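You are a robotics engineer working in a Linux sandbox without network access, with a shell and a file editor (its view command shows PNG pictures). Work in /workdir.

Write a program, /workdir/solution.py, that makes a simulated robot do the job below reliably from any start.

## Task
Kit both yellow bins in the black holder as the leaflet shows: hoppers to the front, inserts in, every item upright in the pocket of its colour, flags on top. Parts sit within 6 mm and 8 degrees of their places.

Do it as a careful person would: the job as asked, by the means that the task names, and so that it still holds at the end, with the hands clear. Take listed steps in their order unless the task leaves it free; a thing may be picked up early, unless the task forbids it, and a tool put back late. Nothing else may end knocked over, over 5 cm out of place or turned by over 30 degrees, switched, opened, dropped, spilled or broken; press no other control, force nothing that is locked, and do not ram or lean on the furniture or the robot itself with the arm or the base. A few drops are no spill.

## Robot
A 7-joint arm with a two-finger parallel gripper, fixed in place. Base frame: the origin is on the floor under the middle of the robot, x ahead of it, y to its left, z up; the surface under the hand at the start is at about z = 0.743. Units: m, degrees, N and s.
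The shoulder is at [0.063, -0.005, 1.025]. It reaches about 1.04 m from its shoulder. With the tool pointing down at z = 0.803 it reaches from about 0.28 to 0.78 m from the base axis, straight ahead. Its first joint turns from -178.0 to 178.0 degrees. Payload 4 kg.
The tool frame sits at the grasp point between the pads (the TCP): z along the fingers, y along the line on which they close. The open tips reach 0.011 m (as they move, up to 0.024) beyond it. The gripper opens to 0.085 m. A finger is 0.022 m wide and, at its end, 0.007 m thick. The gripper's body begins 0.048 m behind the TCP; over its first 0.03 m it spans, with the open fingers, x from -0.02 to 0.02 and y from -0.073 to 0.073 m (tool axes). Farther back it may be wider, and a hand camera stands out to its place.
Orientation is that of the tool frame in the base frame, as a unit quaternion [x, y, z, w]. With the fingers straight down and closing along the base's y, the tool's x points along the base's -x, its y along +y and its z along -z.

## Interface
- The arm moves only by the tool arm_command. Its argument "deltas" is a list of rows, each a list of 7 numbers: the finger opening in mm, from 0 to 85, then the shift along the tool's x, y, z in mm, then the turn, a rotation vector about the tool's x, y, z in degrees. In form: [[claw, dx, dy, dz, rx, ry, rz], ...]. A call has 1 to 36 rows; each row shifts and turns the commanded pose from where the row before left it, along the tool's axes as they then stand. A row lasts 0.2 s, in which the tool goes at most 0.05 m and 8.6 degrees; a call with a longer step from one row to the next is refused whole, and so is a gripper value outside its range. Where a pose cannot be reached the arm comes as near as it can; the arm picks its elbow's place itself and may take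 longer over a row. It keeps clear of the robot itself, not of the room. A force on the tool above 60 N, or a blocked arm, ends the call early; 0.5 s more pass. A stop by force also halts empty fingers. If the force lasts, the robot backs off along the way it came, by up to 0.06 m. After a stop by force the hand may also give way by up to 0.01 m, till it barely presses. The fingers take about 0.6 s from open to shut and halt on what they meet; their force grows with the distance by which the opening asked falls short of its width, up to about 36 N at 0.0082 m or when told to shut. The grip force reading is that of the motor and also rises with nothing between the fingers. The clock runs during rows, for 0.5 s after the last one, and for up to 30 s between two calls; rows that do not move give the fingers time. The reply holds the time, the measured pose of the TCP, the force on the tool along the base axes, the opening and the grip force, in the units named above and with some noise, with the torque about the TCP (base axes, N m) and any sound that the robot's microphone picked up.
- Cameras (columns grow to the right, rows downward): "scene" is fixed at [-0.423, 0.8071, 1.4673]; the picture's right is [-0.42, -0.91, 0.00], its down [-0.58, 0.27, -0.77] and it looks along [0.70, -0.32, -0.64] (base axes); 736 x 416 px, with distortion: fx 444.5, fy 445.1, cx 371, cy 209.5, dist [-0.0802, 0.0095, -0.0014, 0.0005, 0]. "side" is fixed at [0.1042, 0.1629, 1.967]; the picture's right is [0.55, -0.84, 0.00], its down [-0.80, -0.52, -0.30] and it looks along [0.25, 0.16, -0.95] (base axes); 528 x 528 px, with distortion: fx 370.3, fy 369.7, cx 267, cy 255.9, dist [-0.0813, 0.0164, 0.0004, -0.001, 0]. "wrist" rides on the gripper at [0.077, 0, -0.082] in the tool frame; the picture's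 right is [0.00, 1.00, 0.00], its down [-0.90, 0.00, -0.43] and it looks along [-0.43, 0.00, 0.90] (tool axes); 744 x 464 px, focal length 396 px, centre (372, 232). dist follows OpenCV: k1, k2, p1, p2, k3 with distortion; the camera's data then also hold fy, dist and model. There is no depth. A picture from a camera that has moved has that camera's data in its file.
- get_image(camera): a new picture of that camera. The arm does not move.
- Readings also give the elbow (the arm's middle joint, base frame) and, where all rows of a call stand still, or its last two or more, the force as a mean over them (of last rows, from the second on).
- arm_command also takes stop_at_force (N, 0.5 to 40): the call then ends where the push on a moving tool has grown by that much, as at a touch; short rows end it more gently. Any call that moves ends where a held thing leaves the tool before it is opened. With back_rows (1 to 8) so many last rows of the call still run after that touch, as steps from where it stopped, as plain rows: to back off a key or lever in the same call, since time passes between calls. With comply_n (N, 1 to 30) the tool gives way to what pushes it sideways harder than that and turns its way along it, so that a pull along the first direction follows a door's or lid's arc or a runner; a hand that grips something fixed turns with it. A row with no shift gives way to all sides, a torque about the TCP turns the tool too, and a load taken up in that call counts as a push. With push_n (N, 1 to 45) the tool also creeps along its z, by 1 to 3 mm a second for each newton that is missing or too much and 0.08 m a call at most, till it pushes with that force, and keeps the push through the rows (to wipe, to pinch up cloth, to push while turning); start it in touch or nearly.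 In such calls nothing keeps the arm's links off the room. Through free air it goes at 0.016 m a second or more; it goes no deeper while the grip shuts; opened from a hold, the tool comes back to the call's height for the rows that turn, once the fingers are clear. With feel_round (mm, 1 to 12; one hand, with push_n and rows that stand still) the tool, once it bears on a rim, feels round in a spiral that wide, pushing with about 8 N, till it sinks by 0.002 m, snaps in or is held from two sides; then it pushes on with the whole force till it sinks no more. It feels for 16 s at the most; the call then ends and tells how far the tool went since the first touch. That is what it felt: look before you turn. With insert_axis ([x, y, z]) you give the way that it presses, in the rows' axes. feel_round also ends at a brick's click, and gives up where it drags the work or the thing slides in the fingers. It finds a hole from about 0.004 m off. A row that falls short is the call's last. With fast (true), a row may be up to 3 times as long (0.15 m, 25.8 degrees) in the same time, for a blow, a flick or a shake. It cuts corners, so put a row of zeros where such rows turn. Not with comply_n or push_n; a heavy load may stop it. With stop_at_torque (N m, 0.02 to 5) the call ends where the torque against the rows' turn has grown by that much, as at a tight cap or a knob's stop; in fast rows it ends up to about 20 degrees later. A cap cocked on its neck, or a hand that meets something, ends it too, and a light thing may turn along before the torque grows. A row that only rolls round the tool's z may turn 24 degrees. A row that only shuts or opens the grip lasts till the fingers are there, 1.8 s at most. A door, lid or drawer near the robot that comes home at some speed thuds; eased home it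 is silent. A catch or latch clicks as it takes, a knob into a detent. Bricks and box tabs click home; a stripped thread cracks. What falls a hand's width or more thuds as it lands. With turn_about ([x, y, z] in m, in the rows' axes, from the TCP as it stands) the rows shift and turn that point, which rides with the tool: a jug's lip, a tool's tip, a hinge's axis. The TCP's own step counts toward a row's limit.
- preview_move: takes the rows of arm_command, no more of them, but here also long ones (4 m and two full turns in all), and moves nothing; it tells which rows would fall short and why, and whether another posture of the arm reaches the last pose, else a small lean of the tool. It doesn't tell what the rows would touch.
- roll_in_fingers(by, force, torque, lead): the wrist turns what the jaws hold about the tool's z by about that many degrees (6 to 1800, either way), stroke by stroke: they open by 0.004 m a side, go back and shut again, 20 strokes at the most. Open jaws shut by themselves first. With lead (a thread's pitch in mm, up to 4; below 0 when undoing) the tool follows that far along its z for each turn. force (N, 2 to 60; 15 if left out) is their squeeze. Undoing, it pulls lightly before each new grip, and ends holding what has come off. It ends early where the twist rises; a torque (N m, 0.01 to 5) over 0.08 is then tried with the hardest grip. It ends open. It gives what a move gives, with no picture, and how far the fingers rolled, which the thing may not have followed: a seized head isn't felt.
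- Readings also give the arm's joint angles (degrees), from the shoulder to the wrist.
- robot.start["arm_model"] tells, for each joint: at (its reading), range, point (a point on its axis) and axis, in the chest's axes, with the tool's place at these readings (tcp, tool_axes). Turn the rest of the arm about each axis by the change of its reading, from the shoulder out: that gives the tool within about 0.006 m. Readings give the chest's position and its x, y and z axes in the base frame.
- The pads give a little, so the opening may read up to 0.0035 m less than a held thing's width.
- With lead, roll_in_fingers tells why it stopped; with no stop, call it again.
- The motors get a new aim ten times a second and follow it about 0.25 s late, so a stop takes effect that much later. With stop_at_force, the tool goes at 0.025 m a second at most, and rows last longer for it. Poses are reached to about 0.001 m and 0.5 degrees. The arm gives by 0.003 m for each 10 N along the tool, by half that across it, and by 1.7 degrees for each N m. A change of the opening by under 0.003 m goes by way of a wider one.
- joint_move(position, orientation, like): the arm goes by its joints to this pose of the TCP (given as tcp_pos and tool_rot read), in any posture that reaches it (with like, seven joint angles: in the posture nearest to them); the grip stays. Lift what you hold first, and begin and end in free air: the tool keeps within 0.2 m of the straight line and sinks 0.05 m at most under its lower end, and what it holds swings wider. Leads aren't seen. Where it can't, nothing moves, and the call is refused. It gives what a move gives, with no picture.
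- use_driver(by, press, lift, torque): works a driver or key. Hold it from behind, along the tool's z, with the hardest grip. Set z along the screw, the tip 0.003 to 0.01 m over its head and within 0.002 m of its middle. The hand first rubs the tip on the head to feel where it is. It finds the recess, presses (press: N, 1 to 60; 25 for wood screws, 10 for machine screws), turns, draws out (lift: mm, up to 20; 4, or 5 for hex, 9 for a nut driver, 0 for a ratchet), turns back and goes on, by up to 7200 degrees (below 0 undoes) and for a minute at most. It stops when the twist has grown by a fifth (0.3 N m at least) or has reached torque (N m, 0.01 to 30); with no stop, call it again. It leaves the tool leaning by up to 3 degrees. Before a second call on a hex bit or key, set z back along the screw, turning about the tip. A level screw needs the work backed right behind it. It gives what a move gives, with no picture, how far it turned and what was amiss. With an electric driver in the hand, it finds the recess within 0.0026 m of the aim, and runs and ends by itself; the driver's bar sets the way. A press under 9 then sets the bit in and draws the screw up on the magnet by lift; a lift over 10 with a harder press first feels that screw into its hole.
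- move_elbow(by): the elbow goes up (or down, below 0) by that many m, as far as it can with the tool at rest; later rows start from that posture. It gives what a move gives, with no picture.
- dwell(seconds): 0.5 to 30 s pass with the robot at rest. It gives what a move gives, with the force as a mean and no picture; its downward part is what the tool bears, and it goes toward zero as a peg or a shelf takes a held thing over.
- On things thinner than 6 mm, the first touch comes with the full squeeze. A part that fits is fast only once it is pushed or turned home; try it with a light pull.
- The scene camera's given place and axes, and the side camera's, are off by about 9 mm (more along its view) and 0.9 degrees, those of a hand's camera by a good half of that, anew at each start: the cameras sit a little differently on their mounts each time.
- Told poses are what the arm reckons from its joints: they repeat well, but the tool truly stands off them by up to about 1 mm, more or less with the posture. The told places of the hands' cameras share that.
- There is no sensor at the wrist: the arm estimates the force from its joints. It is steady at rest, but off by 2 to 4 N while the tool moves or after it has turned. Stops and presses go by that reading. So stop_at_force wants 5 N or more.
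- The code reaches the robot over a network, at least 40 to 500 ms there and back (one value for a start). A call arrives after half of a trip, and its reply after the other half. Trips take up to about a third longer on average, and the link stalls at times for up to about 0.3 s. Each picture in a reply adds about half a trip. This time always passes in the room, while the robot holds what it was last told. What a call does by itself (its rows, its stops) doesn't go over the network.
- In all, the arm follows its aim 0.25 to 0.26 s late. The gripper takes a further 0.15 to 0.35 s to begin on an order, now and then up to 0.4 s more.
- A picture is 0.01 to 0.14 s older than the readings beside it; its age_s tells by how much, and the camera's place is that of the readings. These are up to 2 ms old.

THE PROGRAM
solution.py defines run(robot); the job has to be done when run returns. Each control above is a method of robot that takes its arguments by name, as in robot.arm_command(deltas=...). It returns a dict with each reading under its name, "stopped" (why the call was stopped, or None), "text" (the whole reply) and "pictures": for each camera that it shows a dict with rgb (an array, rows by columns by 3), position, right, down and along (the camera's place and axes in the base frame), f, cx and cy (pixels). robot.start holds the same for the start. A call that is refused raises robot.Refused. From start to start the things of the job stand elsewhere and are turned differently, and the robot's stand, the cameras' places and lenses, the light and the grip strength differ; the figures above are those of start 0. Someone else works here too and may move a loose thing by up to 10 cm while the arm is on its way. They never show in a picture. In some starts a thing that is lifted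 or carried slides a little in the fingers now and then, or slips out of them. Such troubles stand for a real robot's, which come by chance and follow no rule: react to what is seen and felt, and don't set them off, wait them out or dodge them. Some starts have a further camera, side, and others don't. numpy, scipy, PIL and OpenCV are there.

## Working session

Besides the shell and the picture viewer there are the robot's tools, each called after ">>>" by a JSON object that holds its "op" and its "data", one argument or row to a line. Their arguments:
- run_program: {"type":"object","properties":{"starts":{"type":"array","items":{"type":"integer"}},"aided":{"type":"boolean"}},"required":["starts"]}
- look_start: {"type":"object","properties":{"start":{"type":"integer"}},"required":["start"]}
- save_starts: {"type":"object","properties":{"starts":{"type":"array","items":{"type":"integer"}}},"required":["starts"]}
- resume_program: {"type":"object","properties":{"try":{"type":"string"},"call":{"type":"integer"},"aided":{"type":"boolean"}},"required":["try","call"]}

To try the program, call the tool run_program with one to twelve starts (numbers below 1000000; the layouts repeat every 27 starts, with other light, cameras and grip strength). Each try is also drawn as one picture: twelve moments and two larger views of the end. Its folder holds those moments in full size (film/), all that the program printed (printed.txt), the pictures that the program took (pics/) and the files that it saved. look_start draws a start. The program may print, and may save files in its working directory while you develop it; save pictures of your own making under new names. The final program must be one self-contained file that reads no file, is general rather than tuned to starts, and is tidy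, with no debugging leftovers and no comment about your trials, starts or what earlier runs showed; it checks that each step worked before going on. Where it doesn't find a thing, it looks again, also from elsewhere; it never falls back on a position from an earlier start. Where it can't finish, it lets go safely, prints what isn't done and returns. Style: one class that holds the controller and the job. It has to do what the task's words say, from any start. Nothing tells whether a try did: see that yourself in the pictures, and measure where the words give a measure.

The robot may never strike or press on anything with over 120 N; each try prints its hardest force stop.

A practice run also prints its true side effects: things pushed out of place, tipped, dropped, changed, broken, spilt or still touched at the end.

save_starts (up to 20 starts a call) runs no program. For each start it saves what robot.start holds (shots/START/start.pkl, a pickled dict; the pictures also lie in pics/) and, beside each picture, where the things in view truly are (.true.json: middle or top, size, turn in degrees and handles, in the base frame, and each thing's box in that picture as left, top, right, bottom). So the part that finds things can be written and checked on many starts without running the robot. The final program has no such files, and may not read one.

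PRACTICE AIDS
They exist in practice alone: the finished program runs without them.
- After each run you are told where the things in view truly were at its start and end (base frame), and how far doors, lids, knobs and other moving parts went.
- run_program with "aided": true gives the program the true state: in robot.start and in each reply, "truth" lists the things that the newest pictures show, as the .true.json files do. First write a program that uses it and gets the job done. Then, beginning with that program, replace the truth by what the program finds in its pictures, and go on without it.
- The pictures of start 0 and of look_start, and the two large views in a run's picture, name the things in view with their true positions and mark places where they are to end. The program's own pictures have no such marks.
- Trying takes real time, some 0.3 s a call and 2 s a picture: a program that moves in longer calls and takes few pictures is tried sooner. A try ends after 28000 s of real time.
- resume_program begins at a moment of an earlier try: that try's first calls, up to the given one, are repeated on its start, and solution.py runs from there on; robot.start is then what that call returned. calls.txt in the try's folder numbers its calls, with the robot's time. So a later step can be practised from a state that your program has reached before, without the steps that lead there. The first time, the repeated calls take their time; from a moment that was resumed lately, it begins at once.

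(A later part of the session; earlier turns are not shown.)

```bash
cd /workdir/dev && cat p3_vision.py
```

```text
    # ---------------------------------------------------------------- pictures

    def picture(self, camera="wrist"):
        """A new view: a picture, white-balanced and free of distortion, with its camera and the hand."""
        data = self.robot.get_image(camera=camera)["pictures"][camera]
        lens = np.array([[data["f"], 0, data["cx"]], [0, data.get("fy", data["f"]), data["cy"]], [0, 0, 1]])
        rgb = np.asarray(data["rgb"], np.float32)
        if data.get("dist") is not None:
            rgb = cv2.undistort(rgb, lens, np.asarray(data["dist"], float))
        if camera not in self.grey:
            self.grey[camera] = self.bench_grey(rgb)
        told = shift(*np.multiply(data["position"], 1000))
        told[:3, :3] = Rotation.from_matrix(np.transpose([data["right"], data["down"], data["along"]])).as_matrix()
        hand = self.hand(told @ inv(self.mount) if camera == "wrist" else self.tool, self.opening)
        rgb = cv2.GaussianBlur(rgb / self.grey[camera], (0, 0), .6)
        return SimpleNamespace(camera=camera, told=told, lens=lens, rgb=rgb, hand=hand, maps={})

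    @staticmethod
    def bench_grey(rgb):
        """The colour of the bench: the commonest of the nearly neutral tones that aren't dark."""
        pixels = cv2.blur(rgb, (5, 5))[::4, ::4].reshape(-1, 3)
        bright = pixels.max(1)
        pixels = pixels[(bright > .45 * np.percentile(bright, 85)) & (np.ptp(pixels, axis=1) < .24 * bright)]
        if len(pixels) < 50:
            return np.full(3, 140, np.float32)
        level = np.log(pixels.mean(1))
        steps = np.linspace(level.min(), level.max(), 40)
        counts = np.abs(level[:, None] - steps) < .13
        return np.median(pixels[counts[:, counts.sum(0).argmax()]], axis=0)

    @staticmethod
    def likeness(view, colour):
        """For each pixel, from 0 to 1, how much it looks like this colour."""
        if colour not in view.maps:
            hue, saturation, value = cv2.split(cv2.cvtColor(view.rgb, cv2.COLOR_RGB2HSV))
            if colour == "black":
                like = ramp(value, .9, .5) * ramp(saturation * value, .2, .1)
            elif colour == "pale black":
                like = ramp(value, 1.25, 1) * ramp(saturation, .32, .18)
            elif colour == "white":
                like = ramp(value, .4, .65) * ramp(saturation, .32, .18)
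            elif colour == "bright":
                like = ramp(value, 1.05, 1.25) * ramp(saturation, .32, .18)
            elif colour == "glint":
                usual = cv2.medianBlur(np.clip(100 * value, 0, 255).astype(np.uint8), 31) / 100
                like = ramp(cv2.blur(np.abs(value - usual) / (usual + .1), (3, 3)), .05, .25) * ramp(saturation, .6, .3)
            elif colour == "steel":
                like = .7 + .3 * ramp(saturation, .5, .25)
            else:
                centre, tolerance, low, high = COLOURS[colour.split()[-1]]
                if colour.startswith("pale"):
                    centre, tolerance, low = centre - 4, tolerance + 14, .16
                like = (ramp(np.abs(wrap(hue - centre)), 1.3 * tolerance, .7 * tolerance) * ramp(value, .08, .2)
                        * ramp(saturation, .5 * low, low) * ramp(saturation, high + .12, high))
            view.maps[colour] = like.astype(np.float32)
        return view.maps[colour]

    def eye(self, view):
        return view.told @ self.correction[view.camera]

    @staticmethod
    def pixels(view, points):
        """Where points, given in the camera's frame, show in the picture."""
        scaled = points @ view.lens.T
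        return scaled[:, :2] / np.maximum(scaled[:, 2:], 1)

    @staticmethod
    def cast(starts, rays, things):
        """For each ray the depth, the thing's number (or -1) and the colour of what it meets first."""
        depth, owner, colour = np.full(len(rays), np.inf), np.full(len(rays), -1), np.full(len(rays), "", "U12")
        for number, thing in enumerate(things):
            origin = np.broadcast_to(apply(inv(thing.pose), starts), rays.shape)
            way = rays @ thing.pose[:3, :3]
            unit = way / norm(way, axis=1, keepdims=True)
            for part in thing.solids:
                to_centre = part.centre - origin
                near = np.flatnonzero((to_centre ** 2).sum(1) - (to_centre * unit).sum(1) ** 2 < part.radius ** 2)
                if not len(near):
                    continue
                slope = way[near] @ part.planes[:, :3].T + 1e-12
                cross = -(origin[near] @ part.planes[:, :3].T + part.planes[:, 3]) / slope
                enter = np.where(slope < 0, cross, -np.inf).max(1)
                hit = (enter > 0) & (enter < np.where(slope > 0, cross, np.inf).min(1)) & (enter < depth[near])
                depth[near[hit]], owner[near[hit]], colour[near[hit]] = enter[hit], number, part.colour
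        return depth, owner, colour

    def outline(self, thing, view):
        """Points on those outlines of a thing that should show, their normals in the picture and colours."""
        eye = self.eye(view)
        to_eye = inv(eye) @ thing.pose
        points, normals, colours = [np.zeros((0, 3))], [np.zeros((0, 2))], []
        for part in thing.solids[:2] if thing.kind == "hand" else thing.solids:
            seen = apply(to_eye, part.points)
            if seen[:, 2].min() < 20:
                continue
            corners = self.pixels(view, seen)
            ring = cv2.convexHull(corners.astype(np.float32), returnPoints=False)[:, 0]
            sides = corners[np.roll(ring, -1)] - corners[ring]
            lengths = norm(sides, axis=1) + 1e-9
            stops = np.arange(1, lengths.sum(), max(3.5, lengths.sum() / 130))
            side = np.searchsorted(lengths.cumsum(), stops)
            rest = ((lengths.cumsum()[side] - stops) / lengths[side])[:, None]
            points.append(rest * part.points[ring[side]] + (1 - rest) * part.points[np.roll(ring, -1)[side]])
            normals.append(sides[side, ::-1] * (1, -1) / lengths[side, None])
            colours += [part.colour] * len(side)
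        points, normals, colours = np.vstack(points), np.vstack(normals), np.array(colours, "U12")
        seen = apply(to_eye, points)
        at = self.pixels(view, seen)
        shown = ((at > 5) & (at < np.array(view.rgb.shape[1::-1]) - 6)).all(1)
        points, normals, colours, seen, at = (values[shown] for values in (points, normals, colours, seen, at))
        beside = np.vstack([at + step * normals for step in (-1, 1.2, 4)])
        rays = np.c_[beside, np.ones(len(beside))] @ (eye[:3, :3] @ inv(view.lens)).T
        scene = [thing] + self.known(thing) + ([] if thing.kind == "hand" else [view.hand])
        depth, owner, colour = (values.reshape(3, -1) for values in self.cast(eye[:3, 3], rays, scene))
        shown = (owner[0] == 0) & (colour[0] == colours)
        shown &= ((colour[1:] != colours) & (depth[1:] > .97 * seen[:, 2])).all(0)
        return points[shown], normals[shown], colours[shown], at[shown]

    def edges(self, thing, view, reach):
        """Seeks the thing's outline in the picture, up to `reach` pixels from where it should be."""
        points, normals, colours, at = self.outline(thing, view)
        match = SimpleNamespace(points=points, normals=normals, view=view, target=np.zeros(0), miss=np.zeros(0),
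                                weight=np.zeros(0))
        if not len(points):
            return match
        steps = np.arange(-reach - 3, reach + 3.1, .5)
        grid = (at[:, None] + steps[:, None] * normals[:, None]).astype(np.float32)
        tones = cv2.remap(view.rgb, grid, None, cv2.INTER_CUBIC, borderMode=cv2.BORDER_REPLICATE)
        like = np.zeros(tones.shape[:2], np.float32)
        for colour in set(colours):
            own = colours == colour
            for shade, share in ((colour, 1), ("pale " + colour, .55))[:1 + (colour in COLOURS)]:
                found = cv2.remap(self.likeness(view, shade), grid[own], None, cv2.INTER_LINEAR,
                                  borderMode=cv2.BORDER_REPLICATE)
                like[own] = np.maximum(like[own], share * found)
        slope = norm(tones[:, 6:-4] - tones[:, 4:-6], axis=2)
        before, contrast, after = slope[:, :-2], slope[:, 1:-1], slope[:, 2:]
        inside, outside = (like[:, :-12] + like[:, 3:-9]) / 2, (like[:, 12:] + like[:, 9:-3]) / 2
        if thing is self.held:
            inside = .5 + inside / 2
        distinct = np.array([{"white": .3, "steel": .3, "inner yellow": .3, "black": .62}.get(c, .8) for c in colours])
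        weight = inside * (1 - distinct[:, None] * outside) * ramp(contrast, .02, .07)
        weight *= (contrast >= before) & (contrast > after)
        score = weight * np.sqrt(contrast) * np.exp(-.7 * (steps[6:-6] / reach) ** 2)
        best = np.arange(len(at)), score.argmax(1)
        peak = (after[best] - before[best]) / np.maximum(2 * contrast[best] - after[best] - before[best], 1e-6)
        match.miss = steps[6:-6][best[1]] + np.clip(peak, -1, 1) / 4
        match.target = (at * normals).sum(1) + match.miss
        match.weight = weight[best]
        return match

    def agreement(self, thing, views):
        """The share of the thing's outline that the pictures bear out, and the count of its points."""
        good = []
        for view in views:
            slack = np.clip(view.lens[0, 0] / norm(middle(thing) - view.told[:3, 3]), 1.5, 2.5)
            match = self.edges(thing, view, 3)
            good += list((match.weight > .25) & (np.abs(match.miss) < slack))
        return sum(good) / (len(good) + (20 if len(views) > 1 else 5)), len(good)

    def misfit(self, match, pose, correction=np.eye(4)):
        seen = apply(inv(self.eye(match.view) @ correction) @ pose, match.points)
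        return (self.pixels(match.view, seen) * match.normals).sum(1) - match.target

    @staticmethod
    def solve(errors, weights, start, spread, scale):
        """Robust least squares on `errors(x)`, with x held near zero by its expected `spread`."""
        x = np.array(start, float)
        base = errors(x)
        slopes = np.transpose([(errors(x + step) - base) / .01 for step in .01 * np.eye(len(x))])
        prior = 1 / np.square(spread)
        for _ in range(6):
            error = base + slopes @ (x - start)
            weighted = slopes.T * weights / (1 + (error / scale) ** 2) ** 2 / scale ** 2
            x -= np.linalg.solve(weighted @ slopes + np.diag(prior), weighted @ error + prior * x)
        return x

    def fit(self, thing, views, spread=RESTING, pivot=None, reaches=(10, 6, 3, 2)):
        """Moves a thing's model, in the axes of `pivot`, onto its outlines. Returns the agreement."""
        pivot = shift(*middle(thing)) if pivot is None else pivot
        relative = inv(pivot) @ thing.pose
        step, spread = np.zeros(7), np.r_[spread, .7]
        for reach in reaches:
            matches = [self.edges(thing, view, reach) for view in views]

            def errors(x):
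                pose, halo = pivot @ to_pose(x[:6]) @ relative, x[6]
                return np.concatenate([self.misfit(match, pose) for match in matches]) + halo

            step = self.solve(errors, np.concatenate([match.weight for match in matches]) / 4, step, spread, .6 * reach)
            thing.pose = pivot @ to_pose(step[:6]) @ relative
        return self.agreement(thing, views)[0]

    def calibrate(self, things, views, reaches):
        """Fits the wrist camera's mount, the bench's height and the places of things on it, all together."""
        def moved(thing, x, number):
            dx, dy, yaw = x[7 + 3 * number:10 + 3 * number]
            return thing.pose @ shift(dx, dy, x[6]) @ turn(z=yaw)

        for reach in reaches:
            matches = [(n, self.edges(thing, view, reach)) for n, thing in enumerate(things) for view in views]
            fingers = [self.edges(view.hand, view, 2 * reach) for view in views if reach < 8]

            def errors(x):
                poses, mount = [moved(thing, x, n) for n, thing in enumerate(things)], to_pose(x[:6])
                return np.concatenate([self.misfit(match, poses[n], mount) for n, match in matches]
                                      + [self.misfit(match, match.view.hand.pose, mount) / 2 for match in fingers])

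            weights = np.concatenate([match.weight for _, match in matches] + [match.weight for match in fingers])
            spread = np.r_[5, 5, 5, .5, .5, .5, 3, np.full(3 * len(things), 20)]
            step = self.solve(errors, weights / 4, np.zeros(len(spread)), spread, .6 * reach)
            self.correction["wrist"] = self.correction["wrist"] @ to_pose(step[:6])
            self.table += step[6]
            for number, thing in enumerate(things):
                thing.pose = moved(thing, step, number)

    # ---------------------------------------------------------------- finding things

    def probes(self, thing, rest):
        """Points with colours and weights that tell a resting thing from above: on it, and just beside it."""
        wire = apply(rest, thing.wire)
        low, high = wire.min(0) - 13, wire.max(0) + 13
        pitch = max(1.5, (high - low)[:2].max() / 110)
        grid = np.array(list(product(np.arange(low[0], high[0], pitch), np.arange(low[1], high[1], pitch), [high[2]])))
        body = SimpleNamespace(pose=rest, solids=thing.solids)
        depth, owner, colours = self.cast(grid, np.tile([0., 0, -1], (len(grid), 1)), [body])
        on = owner == 0
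        top = grid[on] - np.outer(depth[on], (0, 0, 1))
        colours = np.array([{"white": "bright", "steel": "glint"}.get(colour, colour) for colour in colours[on]])
        distance, nearest = cKDTree(top[:, :2]).query(grid[:, :2])
        random = np.random.default_rng(0)
        beside = random.choice(np.flatnonzero((distance > 5) & (distance < 12)), 30)
        probes = [(np.r_[grid[i, :2], top[nearest[i], 2]], colours[nearest[i]], -.7 / 30) for i in beside]
        if thing.kind == "cartridge":
            collar = np.flatnonzero((colours != "black") & (apply(inv(rest), top)[:, 2] > 90))
            probes += [(top[i], "black", -.4 / 12) for i in random.choice(collar, 12)]
        painted = np.ones(len(top), bool)
        for ring in thing.solids[2:] if thing.kind == "insert" else ():
            walls = ring.planes[np.abs(ring.planes[:, 2]) < .5]
            painted &= (apply(inv(rest), top) @ walls[:, :3].T + walls[:, 3]).max(1) > -4
        present = sorted(set(colours))
        for colour in present:
            chosen = random.choice(np.flatnonzero(painted & (colours == colour)), 10 + 40 // len(present))
            probes += [(top[i], colour, 1 / len(chosen) / len(present)) for i in chosen]
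        if thing.kind in ("can", "cartridge", "bottle", "carton") and thing.colour != "white":
            probes += [(top[i] * (.7, .7, 0) + (0, 0, share * wire[:, 2].max()), thing.colour, 1 / 24)
                       for share in (.1, .35, .6) for i in random.choice(len(top), 8)]
        return probes

    def plan_view(self, views, colour, plane, size):
        """The mean likeness to a colour over a grid, whose cell (u, v) lies at `plane` @ (u, v, 0, 1)."""
        total, count = np.zeros(size[::-1], np.float32), np.zeros(size[::-1], np.float32)
        for view in views:
            to_eye = inv(self.eye(view))
            if "free" not in view.maps:
                free = np.ones(view.rgb.shape[:2], np.float32)
                for part in view.hand.solids[:8]:
                    paint(free, self.pixels(view, apply(to_eye @ view.hand.pose, part.points)), 0)
                view.maps["free"] = cv2.erode(free, np.ones((9, 9)))
            warp = view.lens @ (to_eye @ plane)[:3, [0, 1, 3]]
            free, like = (cv2.warpPerspective(image, warp, size, flags=cv2.INTER_LINEAR | cv2.WARP_INVERSE_MAP)
                          for image in (view.maps["free"], self.likeness(view, colour)))
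            total += free * like
            count += free
        return total / np.maximum(count, min(len(views), 1.5))

    def candidates(self, thing, views, centre, extent, rest, taken):
        """Yields likely places for a thing that rests like `rest`, near the frame `centre` and not on those `taken`."""
        cell = 3
        probes = self.probes(thing, rest)
        radius = max(norm(point[:2]) for point, _, _ in probes)
        border = int(radius / cell) + 2
        width, height = (int(2 * half / cell) for half in extent)
        corner = centre @ shift(-extent[0], -extent[1])
        maps = {}
        for point, colour, _ in probes:
            level = round(point[2] / 5)
            if (colour, level) not in maps:
                plane = corner @ shift(-border * cell, -border * cell, 5 * level) @ np.diag([cell, cell, 1, 1])
                maps[colour, level] = self.plan_view(views, colour, plane, (width + 2 * border, height + 2 * border))
        upright = lean(rest) < 1
        period = 180 if upright and thing.kind in ("carton", "flag", "flag rack", "anchor rack", "holder") else 360
        yaws = [0] if upright and thing.kind in RADIUS else np.arange(0, period, np.clip(400 // radius, 3, 10))
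        best, best_yaw = np.full((height, width), -1, np.float32), np.zeros((height, width))
        for yaw in yaws:
            score = np.zeros_like(best)
            cells = (apply(turn(z=yaw), [point for point, _, _ in probes])[:, :2] / cell).round().astype(int) + border
            for (u, v), (point, colour, weight) in zip(cells, probes):
                cv2.scaleAdd(maps[colour, round(point[2] / 5)][v:v + height, u:u + width], weight, score, score)
            best_yaw[score > best] = yaw
            np.maximum(best, score, out=best)
        if self.holder.pose is not None:
            x, y = np.subtract(BENCH_HALF, 0 if upright else 25)
            bench = apply(inv(corner) @ self.holder.pose @ shift(*BENCH_MIDDLE), list(product((-x, x), (-y, y), [0])))
            best *= paint(np.zeros_like(best), bench / cell, 1)
        for other in taken:
            paint(best, apply(inv(corner) @ other.pose, other.wire) / cell, -1)
        for u, v in peaks(best, max(.1, .5 * best.max()), 7):
            yield corner @ shift(u * cell, v * cell) @ turn(z=best_yaw[v, u])

    def margin(self, thing):
        """How far a thing's middle is from the bench's edge."""
        return (BENCH_HALF - np.abs(apply(inv(self.holder.pose), middle(thing))[:2] - BENCH_MIDDLE)).min()

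    def stable(self, thing):
        """Whether a thing can be where its model is: over the bench, borne by something and sunk into nothing."""
        height = apply(thing.pose, thing.wire)[:, 2].min() - self.table
        gaps = [(self.distance(thing, [other]), other) for other in self.known(thing, self.leaflet)]
        holed = ("holder", "insert", thing.kind + " rack") if lean(thing.pose) < 30 else ()
        sunk = any(gap < -4 and other.kind not in holed for gap, other in gaps)
        borne = min(height, *(gap for gap, _ in gaps)) < 5 and self.margin(thing) > lean(thing.pose) / 6
        return borne and not sunk and height > -3

    def find(self, thing, views, centre, extent, postures=(np.eye(4),), least=.45, spread=RESTING):
        """Searches the views for a thing and takes a pose that agrees better than `least`. Returns the agreement."""
        best, best_pose = least, thing.pose
        twins = {"bin": [shift(y=-23) @ turn(z=180)], "carton": [turn(z=90)]}.get(thing.kind, [])
        reaches = (16, 12, 8, 5, 3, 2) if thing.high[0] > 55 or spread is LOOSE else (9, 6, 4, 3, 2)
        taken = [other for other in self.known(thing, self.racks.get(thing.kind))
                 if spread is RESTING or other.name == thing.name]
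        for rest in postures:
            turns = [np.eye(4)] + (twins if lean(rest) < 45 else [turn(z=180)])
            for pose in islice(self.candidates(thing, views, centre, extent, rest, taken), 8 - 2 * len(turns)):
                for twin in turns:
                    thing.pose = pose @ twin @ rest
                    score = self.fit(thing, views, spread, reaches=reaches)
                    if score > best and (thing.last is None or self.stable(thing)):
                        best, best_pose = score, thing.pose
                if best > (SURE if thing.last is None else CERTAIN):
                    thing.pose = best_pose
                    return best
        thing.pose = best_pose
        return best

    def tell_ends(self, thing, views):
        """Turns the model of a can or carton end for end if its pale marks show at the other end."""
        def paleness(pose):
            tones = [0]
            for view in views:
                eye, points = self.eye(view), apply(pose, MARKS[thing.kind])
                depth = self.cast(eye[:3, 3], points - eye[:3, 3], self.known() + [view.hand])[0]
                at = self.pixels(view, apply(inv(eye), points[depth > .998])).round().astype(int)
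                tones += [view.rgb[v, u].min() for u, v in at if 0 <= v < len(view.rgb) and 0 <= u < len(view.rgb[0])]
            return np.mean(tones)

        thing.pose = max((thing.pose, thing.pose @ shift(z=thing.high[2]) @ turn(y=180)), key=paleness)
```

```bash
cd /workdir/dev && cat p4_job.py; cat build.sh; cat tail_log.py
```

```text
    # ---------------------------------------------------------------- looking around

    def look(self, point, yaw, tilt=25, distance=500):
        """Aims the wrist camera at a point, as nearly as asked. Returns the view in a list, or an empty one."""
        for more, aside in sorted(product((0, 10, 20, 30, -15), range(-90, 91, 15)),
                                  key=lambda change: abs(change[0]) + .4 * abs(change[1])):
            turned = downward(yaw + aside, tilt + more)
            tool = self.raised(shift(*point - apply(turned @ self.mount, (0, 0, distance))) @ turned)
            if self.distance(self.hand(tool, self.gap), self.known()) > 15 and self.travel(tool):
                return [self.picture()]
        return []

    def find_holder(self):
        for azimuth in sorted((45, 0, -45, 80), key=lambda angle: abs(angle - .7 * bearing(self.tool[:2, 3]))):
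            centre = turn(z=azimuth) @ shift(520, 0, self.table)
            views = self.look(centre[:3, 3], azimuth)
            self.find(self.holder, views, centre, (300, 330), least=.4)
            if self.holder.pose is not None:
                if self.holder.pose[:2, 1] @ self.holder.pose[:2, 3] < 0:
                    self.holder.pose = self.holder.pose @ shift(y=-8) @ turn(z=180)
                self.holder.done = True
                return views
        raise RuntimeError("the holder isn't to be seen")

    def sweep(self, stations):
        """Views of the bench from some stations (x, y, yaw, tilt) in the holder's frame."""
        self.fingers(OPEN)
        heading = bearing(self.holder.pose[:2, 1])
        return [view for x, y, yaw, tilt in stations
                for view in self.look(apply(self.holder.pose, (x, y, 0)), heading + yaw, tilt)]

    def find_standing(self, things, views):
        """Searches the whole bench for those of the things that aren't known yet."""
        centre = self.holder.pose @ shift(*BENCH_MIDDLE)
        for thing in things:
            rack = self.racks.get(thing.kind)
            if thing.pose is not None or rack and rack.pose is None:
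                continue
            if rack:
                self.find(thing, views, rack.pose, (60, 15), [shift(z=RACK_FLOOR)], least=.3)
            elif thing.kind == "bin":
                self.find(thing, views, centre @ shift(400 * np.sign(thing.seat[0, 3])), (300, 360))
            else:
                self.find(thing, views, centre, BENCH_HALF)

    def survey(self):
        """Finds everything on the bench, and with it how the wrist camera sits on its mount."""
        views = self.find_holder() + self.sweep(STATIONS[0])
        self.calibrate([self.holder], views, (24, 16, 10, 5))
        self.find_standing(self.inserts, views)
        self.calibrate(self.known(), views, (5, 3, 2))
        order = self.bins + self.things
        self.find_standing(order, views)
        for stations in STATIONS[1:]:
            if len(self.known()) < len(self.things):
                more = self.sweep(stations)
                self.find_standing(order, more)
                views += more
                self.find_standing(order, views)
        self.calibrate(self.known(self.leaflet), views, (3, 2, 2))

    def lose(self, thing):
        thing.last, thing.pose, thing.done = thing.pose, None, False

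    def recheck(self, views):
        """Forgets the places of loose things that should show in these views but don't."""
        fixed = [self.holder, self.leaflet] + [part.parent for part in self.parts if part.done]
        for thing in self.known(*fixed):
            share, count = self.agreement(thing, views)
            if count > 70 and share < .25:
                self.lose(thing)

    def locate(self, thing, views, centre, extent):
        """Searches views for a lost thing: where it was, standing elsewhere, lying, or propped on something."""
        score, rack = .5, self.racks.get(thing.kind)
        if thing.last is not None:
            thing.pose = thing.last
            score = self.fit(thing, views, reaches=(4, 2)) + .1
            if score < .6 or not self.stable(thing):
                score, thing.pose = .5, None
        if score < CERTAIN and rack and rack.pose is not None:
            racked = [shift(z=RACK_FLOOR)] + rests(thing, (90, 180), rack.high[2:])
            score = self.find(thing, views, rack.pose, (75, 30), racked, score)
        if score < CERTAIN:
            flat = rests(thing, (0, 87 if thing.kind == "anchor" else 90, 180))
            score = self.find(thing, views, centre, extent, flat, score)
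        if score < SURE:
            propped = rests(thing, (20,)) if thing.high[0] > 55 else rests(thing, (90, 0, 60, 30), (20, 39, 0))
            self.find(thing, views, centre, extent, propped, score + .1, LOOSE)
        if thing.pose is not None and thing.kind in MARKS:
            self.tell_ends(thing, views)

    def search(self, thing):
        """Looks for a lost thing, and for what else has moved: around its last place, then all over the bench."""
        rounds = [(stations, shift(*BENCH_MIDDLE), BENCH_HALF) for stations in STATIONS]
        if thing.last is not None:
            x, y, _ = apply(inv(self.holder.pose), middle(posed(thing, thing.last)))
            rounds.insert(0, ([(x, y, yaw, tilt) for yaw, tilt in ALL_ROUND], shift(x, y), (260, 260)))
        for stations, centre, extent in rounds:
            views = self.sweep(stations)
            self.recheck(views)
            for lost in self.things:
                if lost.pose is None and (lost is thing or lost.last is not None):
                    self.locate(lost, views, self.holder.pose @ centre, extent)
            if thing.pose is not None:
                return
        thing.last = None

    # ---------------------------------------------------------------- planning

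    @staticmethod
    def holds(thing, tilt, depth):
        """The ways to hold a thing with this tilt to its axis: the tool's pose in its frame, and the width."""
        length, places = HOLDS[thing.kind]
        sine, cosine = np.sin(np.radians(abs(tilt))), np.cos(np.radians(tilt))
        if depth:
            length, places = (depth - 5 * abs(cosine) - 6 * (1 - sine)) / sine, LYING_HOLDS[thing.kind]
        holds = [(shift(x, y, tips + length * cosine + 9 * sine) @ downward(yaw + side, tilt)
                  @ shift(z=length - finger_reach(width)), width)
                 for x, y, tips, yaw, width in places for side in (0, 180)]
        if depth and thing.kind == "flag":
            holds += [(shift(z=21) @ turn(y=90) @ shift(z=-31) @ grip, 40) for grip, _ in holds]
        return holds

    def access(self, thing, pose, grip, gap):
        """The tool's way up from a thing at `pose`, first straight, then back if need be, and its merit; or None."""
        body, tool = posed(thing, pose), pose @ grip
        low = self.joints(tool) if tool[2, 2] < -.3 and abs(tool[2, 1]) < .6 else None
        if low is None or any(norm(to_step(inv(tried) @ tool)) < 16 for tried in self.blocked):
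            return None
        hand, others = self.hand(tool, gap), self.known(thing)
        if apply(tool, hand.wire)[:, 2].min() < self.table + 1.5 or self.distance(hand, [body], 1) < 1:
            return None
        room = self.distance(hand, others, 10)
        rise = np.array([0, 0, 1]) - tool[2, 1] * tool[:3, 1]
        clear = shift(*LIFT * rise) @ tool
        inward = turn(z=bearing(self.shoulder - apply(tool, (0, 0, -WRIST_TO_TCP))))[:3, 0]
        for back in (0, 20, 40, 60, 80) if room >= 1 and self.joints(clear) is not None else ():
            above = shift(*back * inward) @ self.raised(tool, [body])
            high = self.joints(above)
            if high is None or np.abs(low - high).max() > 75:
                continue
            for at in np.linspace(clear, above, 6 if back else 3):
                bodies = [posed(hand, at)] + [posed(thing, at @ inv(grip))] * (back > 0)
                room = min(self.distance(one, others, room) for one in bodies)
            merit = room - .02 * np.abs(low[[4, 6]]).sum() - .1 * norm(tool[:2, 3] - middle(body)[:2])
            merit -= .05 * back + 40 * abs(tool[2, 1]) + .01 * norm((pose - thing.pose)[:2, 3])
            place = SimpleNamespace(pose=pose, rise=rise, above=above, merit=merit, final=False)
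            return place if room >= 1 else None
        return None

    def plans(self, thing, goals, steepest=180, source=None):
        """Yields ways to take a thing from where it is, or from `source`, to one of the goals; upright holds first."""
        spins = range(0, 360, 15 if thing.kind in RADIUS else 180 if thing.kind in ("carton", "flag") else 360)
        starts = [(thing.pose if source is None else source) @ turn(z=spin) for spin in spins]
        depths, tilts = (DEPTHS, LYING_TILTS) if lies(thing, starts[0]) else ((0,), TILTS)
        for depth, tilt in product(depths, sorted({s * t for t in tilts for s in (1, -1) if t <= steepest}, key=abs)):
            for grip, width in self.holds(thing, tilt, depth):
                gap = width + (10 if depth else 18)
                start = best_of(self.access(thing, pose, grip, gap) for pose in starts)
                goal = start and best_of(self.access(thing, pose, grip, width + 7) for pose in goals)
                if goal:
                    merit = start.merit + goal.merit - .3 * abs(tilt) + .05 * tilt - .3 * width * (thing.kind == "flag")
                    yield SimpleNamespace(tilt=tilt, depth=depth, grip=grip, width=width, gap=gap,
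                                          start=start, goal=goal, merit=merit)

    def plan(self, thing, goals, steepest=180):
        """The best of the first ways to take a thing to one of the goals, or None."""
        ways = self.plans(thing, goals, steepest)
        first = next(ways, None)
        return best_of([first, *takewhile(
            lambda way: way.depth == first.depth and abs(way.tilt) <= abs(first.tilt) + 20, ways)])

    def stages(self, thing):
        """Poses within easy reach where a thing can be set down upright and out of the way, to be taken anew."""
        rack = self.racks.get(thing.kind)
        if rack:
            slots = product((-SLOTS[thing.kind], SLOTS[thing.kind]), range(0, 360, 30 if thing.kind in RADIUS else 180))
            poses = [rack.pose @ shift(x, 0, RACK_FLOOR) @ turn(z=yaw) for x, yaw in slots if rack.pose is not None]
            return [pose for pose in poses if self.distance(posed(thing, pose), self.known(thing, rack)) > 6]
        if thing.kind == "bin":
            backwards = self.holder.pose @ thing.seat @ shift(y=-14) @ turn(z=180)
            if self.distance(posed(thing, backwards), self.known(thing, self.holder)) > 6:
                return [backwards] + self.free_spots(thing)
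        return self.free_spots(thing)

    def free_spots(self, thing, rest=np.eye(4)):
        """Resting poses on the bench, in each turn those with most room that aren't far from the thing."""
        cell, corner = 5, self.holder.pose @ shift(*np.subtract(BENCH_MIDDLE, BENCH_HALF))
        free = np.pad(np.ones([2 * half // cell - 3 for half in BENCH_HALF[::-1]], np.uint8), 2)
        for other in self.known(thing) + [posed(one, self.holder.pose @ one.seat) for one in self.bins]:
            paint(free, apply(inv(corner) @ other.pose, other.wire) / cell, 0)
        room = cell * cv2.distanceTransform(free, cv2.DIST_L2, 5)
        spots = apply(corner, np.dstack([*np.indices(free.shape)[::-1] * cell, 0 * free]))[..., :2]
        reach = norm(spots - self.shoulder[:2], axis=2)
        room_needed = np.where((reach > 360) & (reach < 680 + thing.high[1]), 15, np.inf)
        poses = []
        for yaw in range(0, 360, 30):
            turned = turn(z=yaw) @ rest
            left = cv2.erode(room, paint(np.zeros((71, 71), np.uint8), apply(turned, thing.wire) / cell + 35, 1))
            merit = (left >= room_needed) * (200 + np.minimum(left, 60) - norm(spots - middle(thing)[:2], axis=2) / 15)
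            best = islice(peaks(merit, max(0, merit.max() - 30), 12), 6)
            poses += [corner @ shift(u * cell, v * cell) @ turned for u, v in best]
        return poses

    def route(self, thing):
        """A plan that brings a thing to its seat, or to a spot from where it can be brought there; or None."""
        seat = [thing.parent.pose @ thing.seat]
        plan = self.plan(thing, seat, 45)
        if not plan:
            stages = [pose for pose in self.stages(thing) if any(self.plans(thing, seat, 30, pose))]
            plan = self.plan(thing, stages) or self.plan(thing, seat)
            if not plan and lies(thing, thing.pose):
                spots = [pose for rest in rests(thing, (90,)) for pose in self.free_spots(thing, rest)[::2]]
                plan = self.plan(thing, [pose for pose in spots if any(self.plans(thing, stages + seat, 60, pose))])
        if plan:
            plan.goal.final = plan.goal.pose is seat[0]
        return plan

    def hindrance(self, thing, plan):
        """An item that the seated thing would hit or shut in, or that keeps the hand from the thing; or None."""
        waiting = [item for item in self.items if item.pose is not None and not item.done and item is not thing]
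        start, thing.pose = thing.pose, thing.parent.pose @ thing.seat
        close = [item for item in waiting if self.distance(thing, [item], 40) < 40]
        close = [item for item in close if self.distance(thing, [item]) < 5 or not self.plan(item, self.stages(item))]
        thing.pose = start
        for item in () if plan or close else [item for item in waiting if self.distance(thing, [item], 150) < 150]:
            start, item.pose = item.pose, None
            if not close and self.route(thing):
                close.append(item)
            item.pose = start
        return close[0] if close else None

    def drag_plan(self, thing):
        """A way to draw a fallen thing towards the open under the shut finger tips, or None."""
        others, top = self.known(thing), middle(thing) + (0, 0, 200)
        top[2] -= min(200, self.cast(top, np.array([[0., 0, -1]]), [thing])[0][0])
        least = min(0, self.distance(thing, others)) - 1
        ways = []
        for angle in (-20, 0, 20, 160, 180, 200) if thing.kind in RADIUS else range(0, 360, 20):
            way = DRAG * turn(z=bearing(thing.pose[:2, 2]) + angle)[:3, 0]
            path = [posed(thing, shift(*share * way) @ thing.pose) for share in (0, .3, .65, 1)]
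            if self.margin(path[-1]) > 50 and all(self.distance(body, others) > least for body in path):
                merit = self.distance(path[-1], others, 100) - .3 * abs(norm(middle(path[-1]) - self.shoulder) - 600)
                ways.append(SimpleNamespace(way=way, path=path, merit=merit))
        for plan in sorted(ways, key=lambda way: -way.merit):
            for tilt, yaw in product((0, 20, -20, 40), range(0, 360, 15)):
                plan.grip = inv(thing.pose) @ shift(*top + (0, 0, 8)) @ downward(yaw, tilt) @ shift(z=-finger_reach(0))
                if all(self.access(thing, body.pose, plan.grip, 0) for body in plan.path):
                    plan.start = self.access(thing, thing.pose, plan.grip, 0)
                    return plan
        return None

    # ---------------------------------------------------------------- handling

    @staticmethod
    def seated(thing):
        off = inv(thing.parent.pose @ thing.seat) @ thing.pose
        twist = {"bin": 1, "insert": 1, "carton": 2, "flag": 2}.get(thing.kind, 0) * bearing(off[:2, 0])
        return norm(off[:3, 3]) < 4.5 and lean(off) < 6 and abs(wrap(twist)) < 10

    def pick(self, thing, plan):
        """Comes down on a thing, looking at it on the way, grips it and lifts it."""
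        start = plan.start
        self.fingers(plan.gap)
        if not self.travel(start.above):
            self.blocked.append(start.pose @ plan.grip)
            raise RuntimeError("the arm has no free way there")
        thing.pose = start.pose
        for height, options in ((LIFT, {}), (0, {"stop_at_force": 8})):
            self.confirm(thing, start.pose, .35)
            if not self.move(shift(*height * start.rise) @ thing.pose @ plan.grip, **options):
                self.blocked.append(start.pose @ plan.grip)
                self.lose(thing)
                raise RuntimeError("the hand was stopped on the way down")
        self.confirm(thing, start.pose, .15)
        self.fingers(max(0, plan.width - (10 if thing.high[0] > 55 or plan.depth else 7)))
        if abs(self.opening - plan.width) > 3.5:
            self.fingers(plan.gap)
            self.lose(thing)
            raise RuntimeError("not gripped as meant")
        self.held, self.grip, thing.width = thing, self.gripped(thing, plan), self.opening
        self.move(shift(*LIFT * start.rise) @ self.tool, 12)
        self.move(start.above)

    def confirm(self, thing, expected, least):
        """Measures where a thing stands in a new picture, and makes sure that this is about where it was."""
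        before = thing.pose
        if self.fit(thing, [self.picture()]) < least or norm((thing.pose - expected)[:3, 3]) > 7:
            thing.pose = before
            self.lose(thing)
            raise RuntimeError("not where it was")

    def gripped(self, thing, plan):
        """The tool's pose in the frame of a thing that the jaws have centred and squared, and that sags in them."""
        step = to_step(inv(plan.grip) @ inv(thing.pose) @ self.tool) * (1, 0, 1, 0, 1, 0)
        across, pads = plan.grip[:3, 1], plan.grip[:3, 3]
        sag = SAG * (pads @ across) * np.cross((0, 0, 1), across)
        return shift(*pads) @ turn(*sag) @ shift(*-pads) @ plan.grip @ to_pose(step)

    def aim(self, thing, place):
        """Sees where the seat is and how the held thing has slid or swung. Returns the tool's pose in its frame."""
        view = self.picture()
        pads, gripped = view.hand.pose @ shift(z=5), view.hand.pose @ inv(self.grip)
        spread = (2, .3, 1, 1, 2, 1) if thing.kind == "bin" else (2, .3, 3, .5, 3, .5)
        best, best_pose = .25, gripped
        for slide, swing in product((0, 9, 18), (0, 5, -5, 11, -11, 18, -18)):
            thing.pose = shift(z=-slide) @ pads @ turn(y=swing) @ inv(pads) @ gripped
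            score = self.fit(thing, [view], spread, pads, (12, 8, 5, 3, 2)) - .1 * bool(slide or swing)
            if score > best:
                best, best_pose = score, thing.pose
            if best > SURE:
                break
        thing.pose = best_pose
        if place.final:
            self.fit(thing.parent, [view], NUDGED, reaches=(6, 4, 2))
            place.pose = thing.parent.pose @ thing.seat
        return inv(thing.pose) @ view.hand.pose

    def lower(self, thing, place, aside):
        """Aims the held thing at its place, or a little beside it, and lowers it. Tells whether it is down."""
        grip = self.aim(thing, place)
        tool = shift(*aside) @ place.pose @ grip
        self.move(shift(z=LIFT) @ tool, stop_at_force=10)
        if self.reply["stopped"] or norm((inv(self.aim(thing, place)) - inv(grip))[:3, 3]) > 6.5 + norm(aside):
            return False
        slid = max(0, (tool - place.pose @ self.grip)[2, 3])
        self.move(shift(z=LIFT - 12) @ tool, stop_at_force=10)
        self.move(shift(z=-2 - slid) @ tool, 5, stop_at_force=14)
        return self.tool[2, 3] - tool[2, 3] < 8

    def put(self, thing, place):
        """Carries the held thing over a place, sets it down, lets it go and looks at it. Tells if it is down."""
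        if not self.travel(place.above):
            return False
        across = self.tool[:3, 1]
        for x, y in TRIES:
            if self.lower(thing, place, x * np.cross((0, 0, 1), across) + y * across):
                break
            self.move(shift(z=LIFT) @ self.tool, 15)
            self.move(place.above)
        else:
            return False
        self.let_go()
        self.move(place.above)
        thing.pose = place.pose
        thing.done = place.final
        if self.fit(thing, [self.picture()], NUDGED, reaches=(4, 2)) < .3:
            self.lose(thing)
        return True

    def let_go(self):
        thing, self.held = self.held, None
        thing.pose = self.tool @ inv(self.grip)
        self.fingers(thing.width + 7)
        self.move(shift(z=LIFT) @ self.tool, 15)

    def withdraw(self):
        """Eases down whatever is still held until it bears, lets it go, and takes the hand up clear."""
        try:
            if self.held:
                thing = self.held
                height = apply(self.tool @ inv(self.grip), thing.wire)[:, 2].min() - self.table
                self.move(shift(z=-height) @ self.tool, 10, stop_at_force=8)
                self.let_go()
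                self.lose(thing)
            self.move(self.raised(self.tool))
        except (RuntimeError, self.robot.Refused) as trouble:
            print(f"Withdrawing: {trouble}")

    def drag(self, thing, plan):
        """Presses lightly on a fallen thing and draws it along the bench."""
        self.fingers(0)
        if not self.travel(plan.start.above):
            self.blocked.append(thing.pose @ plan.grip)
            raise RuntimeError("the arm has no free way there")
        if self.move(thing.pose @ plan.grip, stop_at_force=8):
            self.move(shift(z=-8) @ self.tool, 3, stop_at_force=6)
            self.move(shift(*plan.way) @ self.tool, 5, push_n=7, insert_axis=(-self.tool[2, :3]).tolist())
        self.move(shift(z=PASSING_HEIGHT) @ self.tool)
        self.lose(thing)

    def transfer(self, thing, plan):
        """Moves a thing as planned. Where that fails, it goes back to where it came from."""
        self.pick(thing, plan)
        if not self.put(thing, plan.goal):
            self.blocked.append(plan.goal.pose @ plan.grip)
            self.put(thing, plan.start)
            raise RuntimeError("it couldn't be set down there")

    def deliver(self, thing):
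        """Brings a thing to its seat; it is sought, freed, stood up and taken anew as need be."""
        self.blocked = []
        for _ in range(9):
            try:
                for one in self.things:
                    if one.pose is None and (one is thing or one.last is not None):
                        self.search(one)
                if thing.pose is None:
                    print(f"{thing.name}: not to be seen")
                    return
                thing.done = thing.done or self.seated(thing)
                if thing.done:
                    return
                plan = self.route(thing)
                item = self.hindrance(thing, plan)
                plan = self.plan(item, self.stages(item)) if item else plan
                if plan:
                    self.transfer(item or thing, plan)
                elif lies(thing, thing.pose) and (plan := self.drag_plan(thing)):
                    self.drag(thing, plan)
                else:
                    print(f"{thing.name}: no way to take it")
                    return
            except (RuntimeError, self.robot.Refused) as trouble:
                print(f"{thing.name}: {trouble}")
                self.withdraw()

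    def work(self):
        """Does the leaflet's steps in order. Only in the last round does it go on past a step that isn't complete."""
        try:
            self.survey()
            for last_round in (False, False, True):
                for step in (self.bins, self.inserts, self.items, self.flags):
                    for thing in step:
                        if thing.parent.done:
                            self.deliver(thing)
                    if not last_round and not all(thing.done for thing in step):
                        break
                self.recheck(self.sweep([(0, 0, yaw, tilt) for yaw, tilt in ALL_ROUND]))
                if all(thing.done for thing in self.parts):
                    print("Both kits are complete.")
                    return
        except (RuntimeError, self.robot.Refused) as trouble:
            print(f"Stopping: {trouble}")
            self.withdraw()
        print("Not done:", ", ".join(thing.name for thing in self.parts if not thing.done))


def run(robot):
    Kitter(robot).work()
#!/bin/bash
cd /workdir/dev
if [ -n "$1" ]; then cat p1_head.py p2_motion.py p3_vision.py p4_job.py devlib.py "$1" > ../solution.py; else cat p1_head.py p2_motion.py p3_vision.py p4_job.py > ../solution.py; fi
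python3 -m py_compile ../solution.py

import pickle,time,sys,traceback
class Spy:
    def __init__(s,robot): s.r=robot;s.start=robot.start;s.Refused=robot.Refused;s.truth=robot.start.get('truth');s.n=0;s.pics=0
    def __getattr__(s,name):
        def f(**kw):
            try: o=getattr(s.r,name)(**kw)
            except s.Refused as e: s.k.log('REFUSED',name,np.round(s.k.reply['joint angles']).tolist(),np.round(kw.get('like',[])).tolist(),str(e));raise
            s.n+=1
            if name=='get_image': s.truth=o.get('truth');s.pics+=1
            return o
        return f
class Dev(Kitter):
    def __init__(s,robot):
        s.f=open('log.txt','w');s.quiet=0;s.t0=time.time();super().__init__(robot)
    def log(s,*a): print(f"#{s.robot.n} t{s.reply['time']}",*a,file=s.f,flush=True)
    def err(s,t): return str(true_err(s,t,s.robot.truth) or '').replace(',','')
    def dump(s,name): pickle.dump(dict(poses=[t.pose for t in s.things],correction=s.correction,table=s.table,grey=s.grey,done=[t.done for t in s.things],lasts=[t.last for t in s.things]),open(name+'.pkl','wb'))
    def picture(s,camera='wrist'):
        v=super().picture(camera);v.n=s.robot.n;s.v=v;pickle.dump(dict(poses=[t.pose for t in s.things],correction=s.correction,table=s.table,grey=s.grey,done=[t.done for t in s.things],lasts=[t.last for t in s.things],opening=s.opening,tool=s.tool,truth=s.robot.truth,grip=s.grip,held=s.held and [t is s.held for t in s.things].index(True),call=s.robot.n,pic=s.robot.pics,camera=camera),open('states.pkl','ab'));return v
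    def find(s,t,*a,**k):
        s.quiet+=1;r=super().find(t,*a,**k);s.quiet-=1;s.log('find',t.name,None if t.pose is None else round(r,2),s.err(t));return r
    def fit(s,t,views,*a,**k):
        p=t.pose;r=super().fit(t,views,*a,**k)
        if not s.quiet:
            s.log('fit',sys._getframe(1).f_code.co_name,t.name,round(r,2),'moved',str(to_step(inv(p)@t.pose).round(1).tolist()).replace(',',''),'err',s.err(t))
            cv2.imwrite(f'v{views[0].n:03d}.jpg',draw(s,views[0],[t]+([s.held] if s.held else [])))
        return r
    def aim(s,t,place):
        s.quiet+=1;r=super().aim(t,place);s.quiet-=1;v=s.v
        s.log('aim',t.name,round(s.agreement(t,[v])[0],2),'moved',str(to_step(s.grip@inv(r)).round(1).tolist()).replace(',',''),'err',s.err(t));cv2.imwrite(f'v{v.n:03d}.jpg',draw(s,v,[t,t.parent]));return r
    def drag(s,t,plan): s.log('DRAG',t.name,plan.way.round(),middle(t).round());super().drag(t,plan)
    def move(s,goal,*a,**k):
        r=super().move(goal,*a,**k);s.log('move',sys._getframe(1).f_code.co_name,r,(s.reply['stopped'] or '').replace('the force on the tool changed by as much as was asked','force').split('; the commanded')[0],str(np.r_[(s.tool-goal)[:3,3],to_step(inv(goal)@s.tool)[3:]].round(1).tolist()).replace(',',''),'F',s.reply['wrist_force'],round(s.opening,1));return r
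    def fingers(s,g): super().fingers(g);s.log('fingers',g,round(s.opening,1),s.reply['grasp_force'],s.reply['stopped'] or '')
    def read(s,r):
        h=s.held
        try: super().read(r)
        except RuntimeError:
            s.picture();s.log('SLIP',h.name,r['stopped'],'tool',s.tool[:3,3].round(),[(t['name'],t['centre'],t['tilt']) for t in s.robot.truth or [] if t['tilt']>3]);raise
        for l in r['text'].splitlines():
            if any(w in l.lower() for w in('sound','heard','thud','click')): s.log('SOUND',l)
    def lose(s,t): s.log('LOSE',sys._getframe(1).f_code.co_name,t.name,s.err(t));super().lose(t)
    def pick(s,t,plan):
        s.log('PICK',t.name,'tilt',plan.tilt,'at',plan.grip[:2,3].round(),'w',plan.width,'depth',plan.depth,'z',round(plan.grip[2,3]),'lean',round(lean(t.pose)),'final',plan.goal.final,'merit',round(plan.start.merit),round(plan.goal.merit),'real',round(time.time()-s.t0));return super().pick(t,plan)
    def survey(s):
        super().survey();s.log('SURVEY',to_step(s.correction['wrist']).round(2),round(s.table,1),'missing',[t.name for t in s.things if t.pose is None],'real',round(time.time()-s.t0));s.dump('survey')
def run(robot):
    k=Dev(Spy(robot));k.robot.k=k
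    import builtins
    def pr(*a,**kw):
        builtins.print(*a,**kw)
        if not kw: k.log('SAY',*a)
    globals()['print']=pr
    try: k.work()
    except Exception as e: k.log(traceback.format_exc());print('CRASH',repr(e))
    finally: k.dump('end');k.log('END real',round(time.time()-k.t0))
```

```bash
cd /workdir/dev && ls ../runs | tail -12; cat lg.sh; ./lg.sh 019_start15 'PICK|LOSE|SLIP|DRAG|REFUSED|SAY|SURVEY' 220 | head -70
```

```text
017_start1
017_start10
017_start12
017_start5
017_start9
018_start12
019_start10
019_start12
019_start15
019_start17
019_start5
019_start9
#!/bin/bash
# lg.sh run regex
grep -E "$2" /workdir/runs/$1/log.txt | sed -E 's/ t[0-9.]+//; s/-0\.0/0/g; s/([ [])0\.0\b/\10/g; s/stopped in row//; s/ merit.*//' | cut -c1-${3:-150}
#2 REFUSED joint_move [3.0, -2.0, 3.0, 97.0, 0, 60.0, 0] [99.0, 29.0, 0, 56.0, 20.0, 80.0, -55.0] it found no way there; nothing moved
#3 REFUSED joint_move [48.0, 14.0, -2.0, 76.0, 12.0, 70.0, -29.0] [99.0, 29.0, 0, 56.0, 20.0, 80.0, -55.0] it found no way there; nothing moved
#4 REFUSED joint_move [72.0, 17.0, -3.0, 70.0, 12.0, 78.0, -42.0] [99.0, 29.0, 0, 56.0, 20.0, 80.0, -55.0] it found no way there; nothing moved
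#4 REFUSED joint_move [72.0, 17.0, -3.0, 70.0, 12.0, 78.0, -42.0] [86.0, 12.0, -1.0, 72.0, 6.0, 83.0, -49.0] it found no way there; nothing moved
#4 REFUSED joint_move [72.0, 17.0, -3.0, 70.0, 12.0, 78.0, -42.0] [86.0, 5.0, 0, 78.0, 0, 85.0, -49.0] it found no way there; nothing moved
#6 REFUSED joint_move [89.0, 25.0, -3.0, 60.0, 19.0, 80.0, -51.0] [99.0, 29.0, 0, 56.0, 20.0, 80.0, -55.0] it found no way there; nothing moved
#8 REFUSED joint_move [94.0, 21.0, -3.0, 63.0, 15.0, 82.0, -55.0] [99.0, 29.0, 0, 56.0, 20.0, 80.0, -55.0] it found no way there; nothing moved
#8 REFUSED joint_move [94.0, 21.0, -3.0, 63.0, 15.0, 82.0, -55.0] [96.0, 13.0, -1.0, 71.0, 7.0, 84.0, -55.0] it found no way there; nothing moved
#8 REFUSED joint_move [94.0, 21.0, -3.0, 63.0, 15.0, 82.0, -55.0] [96.0, 5.0, 0, 78.0, 0, 85.0, -55.0] it found no way there; nothing moved
#10 REFUSED joint_move [95.0, 25.0, -3.0, 60.0, 18.0, 81.0, -55.0] [97.0, 26.0, -1.0, 59.0, 18.0, 81.0, -55.0] it found no way there; nothing moved
#11 REFUSED joint_move [94.0, 20.0, -4.0, 65.0, 14.0, 82.0, -56.0] [97.0, 20.0, -1.0, 64.0, 13.0, 82.0, -55.0] it found no way there; nothing moved
#11 REFUSED joint_move [94.0, 20.0, -4.0, 65.0, 14.0, 82.0, -56.0] [95.0, 12.0, -1.0, 72.0, 6.0, 84.0, -56.0] it found no way there; nothing moved
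#11 REFUSED joint_move [94.0, 20.0, -4.0, 65.0, 14.0, 82.0, -56.0] [95.0, 5.0, 0, 78.0, 0, 85.0, -56.0] it found no way there; nothing moved
#29 SURVEY [-4.76  0.12 -3.88  0.13  0.34 07] 740.4 missing [] real 99
#29 PICK yellow bin tilt 0 at [ 66. -46.] w 11 depth 0 z 119 lean 0 final True
#49 PICK yellow bin tilt 0 at [-66. -46.] w 11 depth 0 z 119 lean 0 final True
#69 PICK white insert tilt 0 at [-0.  0.] w 18 depth 0 z 116 lean 0 final True
#89 PICK blue insert tilt 0 at [0. 0.] w 22 depth 0 z 116 lean 0 final True
#109 PICK steel anchor tilt 0 at [0. 0.] w 12 depth 0 z 139 lean 0 final True
#121 LOSE read steel anchor [-5.0 72.1 159.6 0 11.8 0]
#122 SLIP steel anchor None tool [ 516.  138. 1044.] [('floor anchor', [0.59, 0.075, 0.75], 87)]
#122 SAY steel anchor: slipped out of the fingers
#132 REFUSED joint_move [25.0, 23.0, -1.0, 64.0, -5.0, 93.0, 94.0] [99.0, 30.0, 0, 55.0, 20.0, 80.0, -55.0] it found no way there; nothing moved
#133 REFUSED joint_move [62.0, 26.0, 0, 60.0, 7.0, 86.0, 20.0] [99.0, 30.0, 0, 55.0, 20.0, 80.0, -55.0] it found no way there; nothing moved
#134 REFUSED joint_move [81.0, 21.0, 0, 64.0, 10.0, 84.0, -17.0] [99.0, 30.0, 0, 55.0, 20.0, 80.0, -55.0] it found no way there; nothing moved
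#134 REFUSED joint_move [81.0, 21.0, 0, 64.0, 10.0, 84.0, -17.0] [90.0, 13.0, 0, 71.0, 6.0, 84.0, -36.0] it found no way there; nothing moved
#134 REFUSED joint_move [81.0, 21.0, 0, 64.0, 10.0, 84.0, -17.0] [90.0, 5.0, 0, 78.0, 0, 85.0, -36.0] it found no way there; nothing moved
#136 REFUSED joint_move [93.0, 27.0, 0, 58.0, 17.0, 81.0, -42.0] [99.0, 30.0, 0, 55.0, 20.0, 80.0, -55.0] it found no way there; nothing moved
#137 REFUSED joint_move [94.0, 21.0, -2.0, 63.0, 13.0, 82.0, -47.0] [97.0, 22.0, 0, 63.0, 13.0, 82.0, -51.0] it found no way there; nothing moved
#137 REFUSED joint_move [94.0, 21.0, -2.0, 63.0, 13.0, 82.0, -47.0] [96.0, 13.0, 0, 71.0, 6.0, 84.0, -49.0] it found no way there; nothing moved
#137 REFUSED joint_move [94.0, 21.0, -2.0, 63.0, 13.0, 82.0, -47.0] [96.0, 5.0, 0, 78.0, 0, 85.0, -49.0] it found no way there; nothing moved
#139 REFUSED joint_move [96.0, 25.0, -1.0, 60.0, 16.0, 81.0, -50.0] [97.0, 27.0, -1.0, 59.0, 17.0, 81.0, -52.0] it found no way there; nothing moved
#139 REFUSED joint_move [96.0, 25.0, -1.0, 60.0, 16.0, 81.0, -50.0] [97.0, 20.0, 0, 65.0, 12.0, 82.0, -51.0] it found no way there; nothing moved
#139 REFUSED joint_move [96.0, 25.0, -1.0, 60.0, 16.0, 81.0, -50.0] [97.0, 13.0, 0, 70.0, 7.0, 83.0, -51.0] it found no way there; nothing moved
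#139 REFUSED joint_move [96.0, 25.0, -1.0, 60.0, 16.0, 81.0, -50.0] [97.0, 5.0, 0, 78.0, 0, 85.0, -51.0] it found no way there; nothing moved
#167 PICK steel anchor tilt 0 at [0. 0.] w 12 depth 0 z 139 lean 0 final True
#187 PICK red flag tilt 0 at [-0.  0.] w 44 depth 0 z 52 lean 0 final True
#194 LOSE confirm red flag [-0.4 0.3 0.6 0.3 0 0]
#194 SAY red flag: not where it was
#204 PICK red flag tilt 0 at [-0.  0.] w 44 depth 0 z 52 lean 0 final True
#211 LOSE confirm red flag [-0.6 0.4 0.6 0.1 0 0]
#211 SAY red flag: not where it was
#221 PICK red flag tilt 0 at [-0.  0.] w 44 depth 0 z 52 lean 0 final True
#228 LOSE confirm red flag [-0.4 0.1 0.6 0.3 0 0]
#228 SAY red flag: not where it was
#238 PICK red flag tilt 0 at [-0.  0.] w 44 depth 0 z 52 lean 0 final True
#245 LOSE confirm red flag [-0.6 0 0.6 0.2 0 0]
#245 SAY red flag: not where it was
#255 PICK red flag tilt 0 at [-0.  0.] w 44 depth 0 z 52 lean 0 final True
#262 LOSE confirm red flag [-0.6 0.2 0.6 0.2 0 0]
#262 SAY red flag: not where it was
#272 PICK red flag tilt 0 at [-0.  0.] w 44 depth 0 z 52 lean 0 final True
#279 LOSE confirm red flag [-0.3 0.1 0.6 0.2 0 0]
#279 SAY red flag: not where it was
#289 PICK red flag tilt 0 at [-0.  0.] w 44 depth 0 z 52 lean 0 final True
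#296 LOSE confirm red flag [-0.2 0.2 0.6 0.2 0 0]
#296 SAY red flag: not where it was
#306 PICK red flag tilt 0 at [-0.  0.] w 44 depth 0 z 52 lean 0 final True
#313 LOSE confirm red flag [-0.6 0.2 0.6 0.2 0 0]
#313 SAY red flag: not where it was
#323 PICK red flag tilt 0 at [-0.  0.] w 44 depth 0 z 52 lean 0 final True
#330 LOSE confirm red flag [-0.5 0.3 0.6 0.3 0 0]
#330 SAY red flag: not where it was
#340 PICK green flag tilt 0 at [0. 0.] w 6 depth 0 z 50 lean 0 final True
#353 LOSE read green flag 
#354 SLIP green flag None tool [359. 495. 950.] [('floor anchor', [0.59, 0.075, 0.75], 87)]
#354 SAY green flag: slipped out of the fingers
#364 DRAG green flag [-15. -68.   0.] [257. 609. 762.]
#370 LOSE drag green flag 
#379 PICK green flag tilt 45 at [ -0. -18.] w 44 depth 2.5 z 47 lean 90 final True
```

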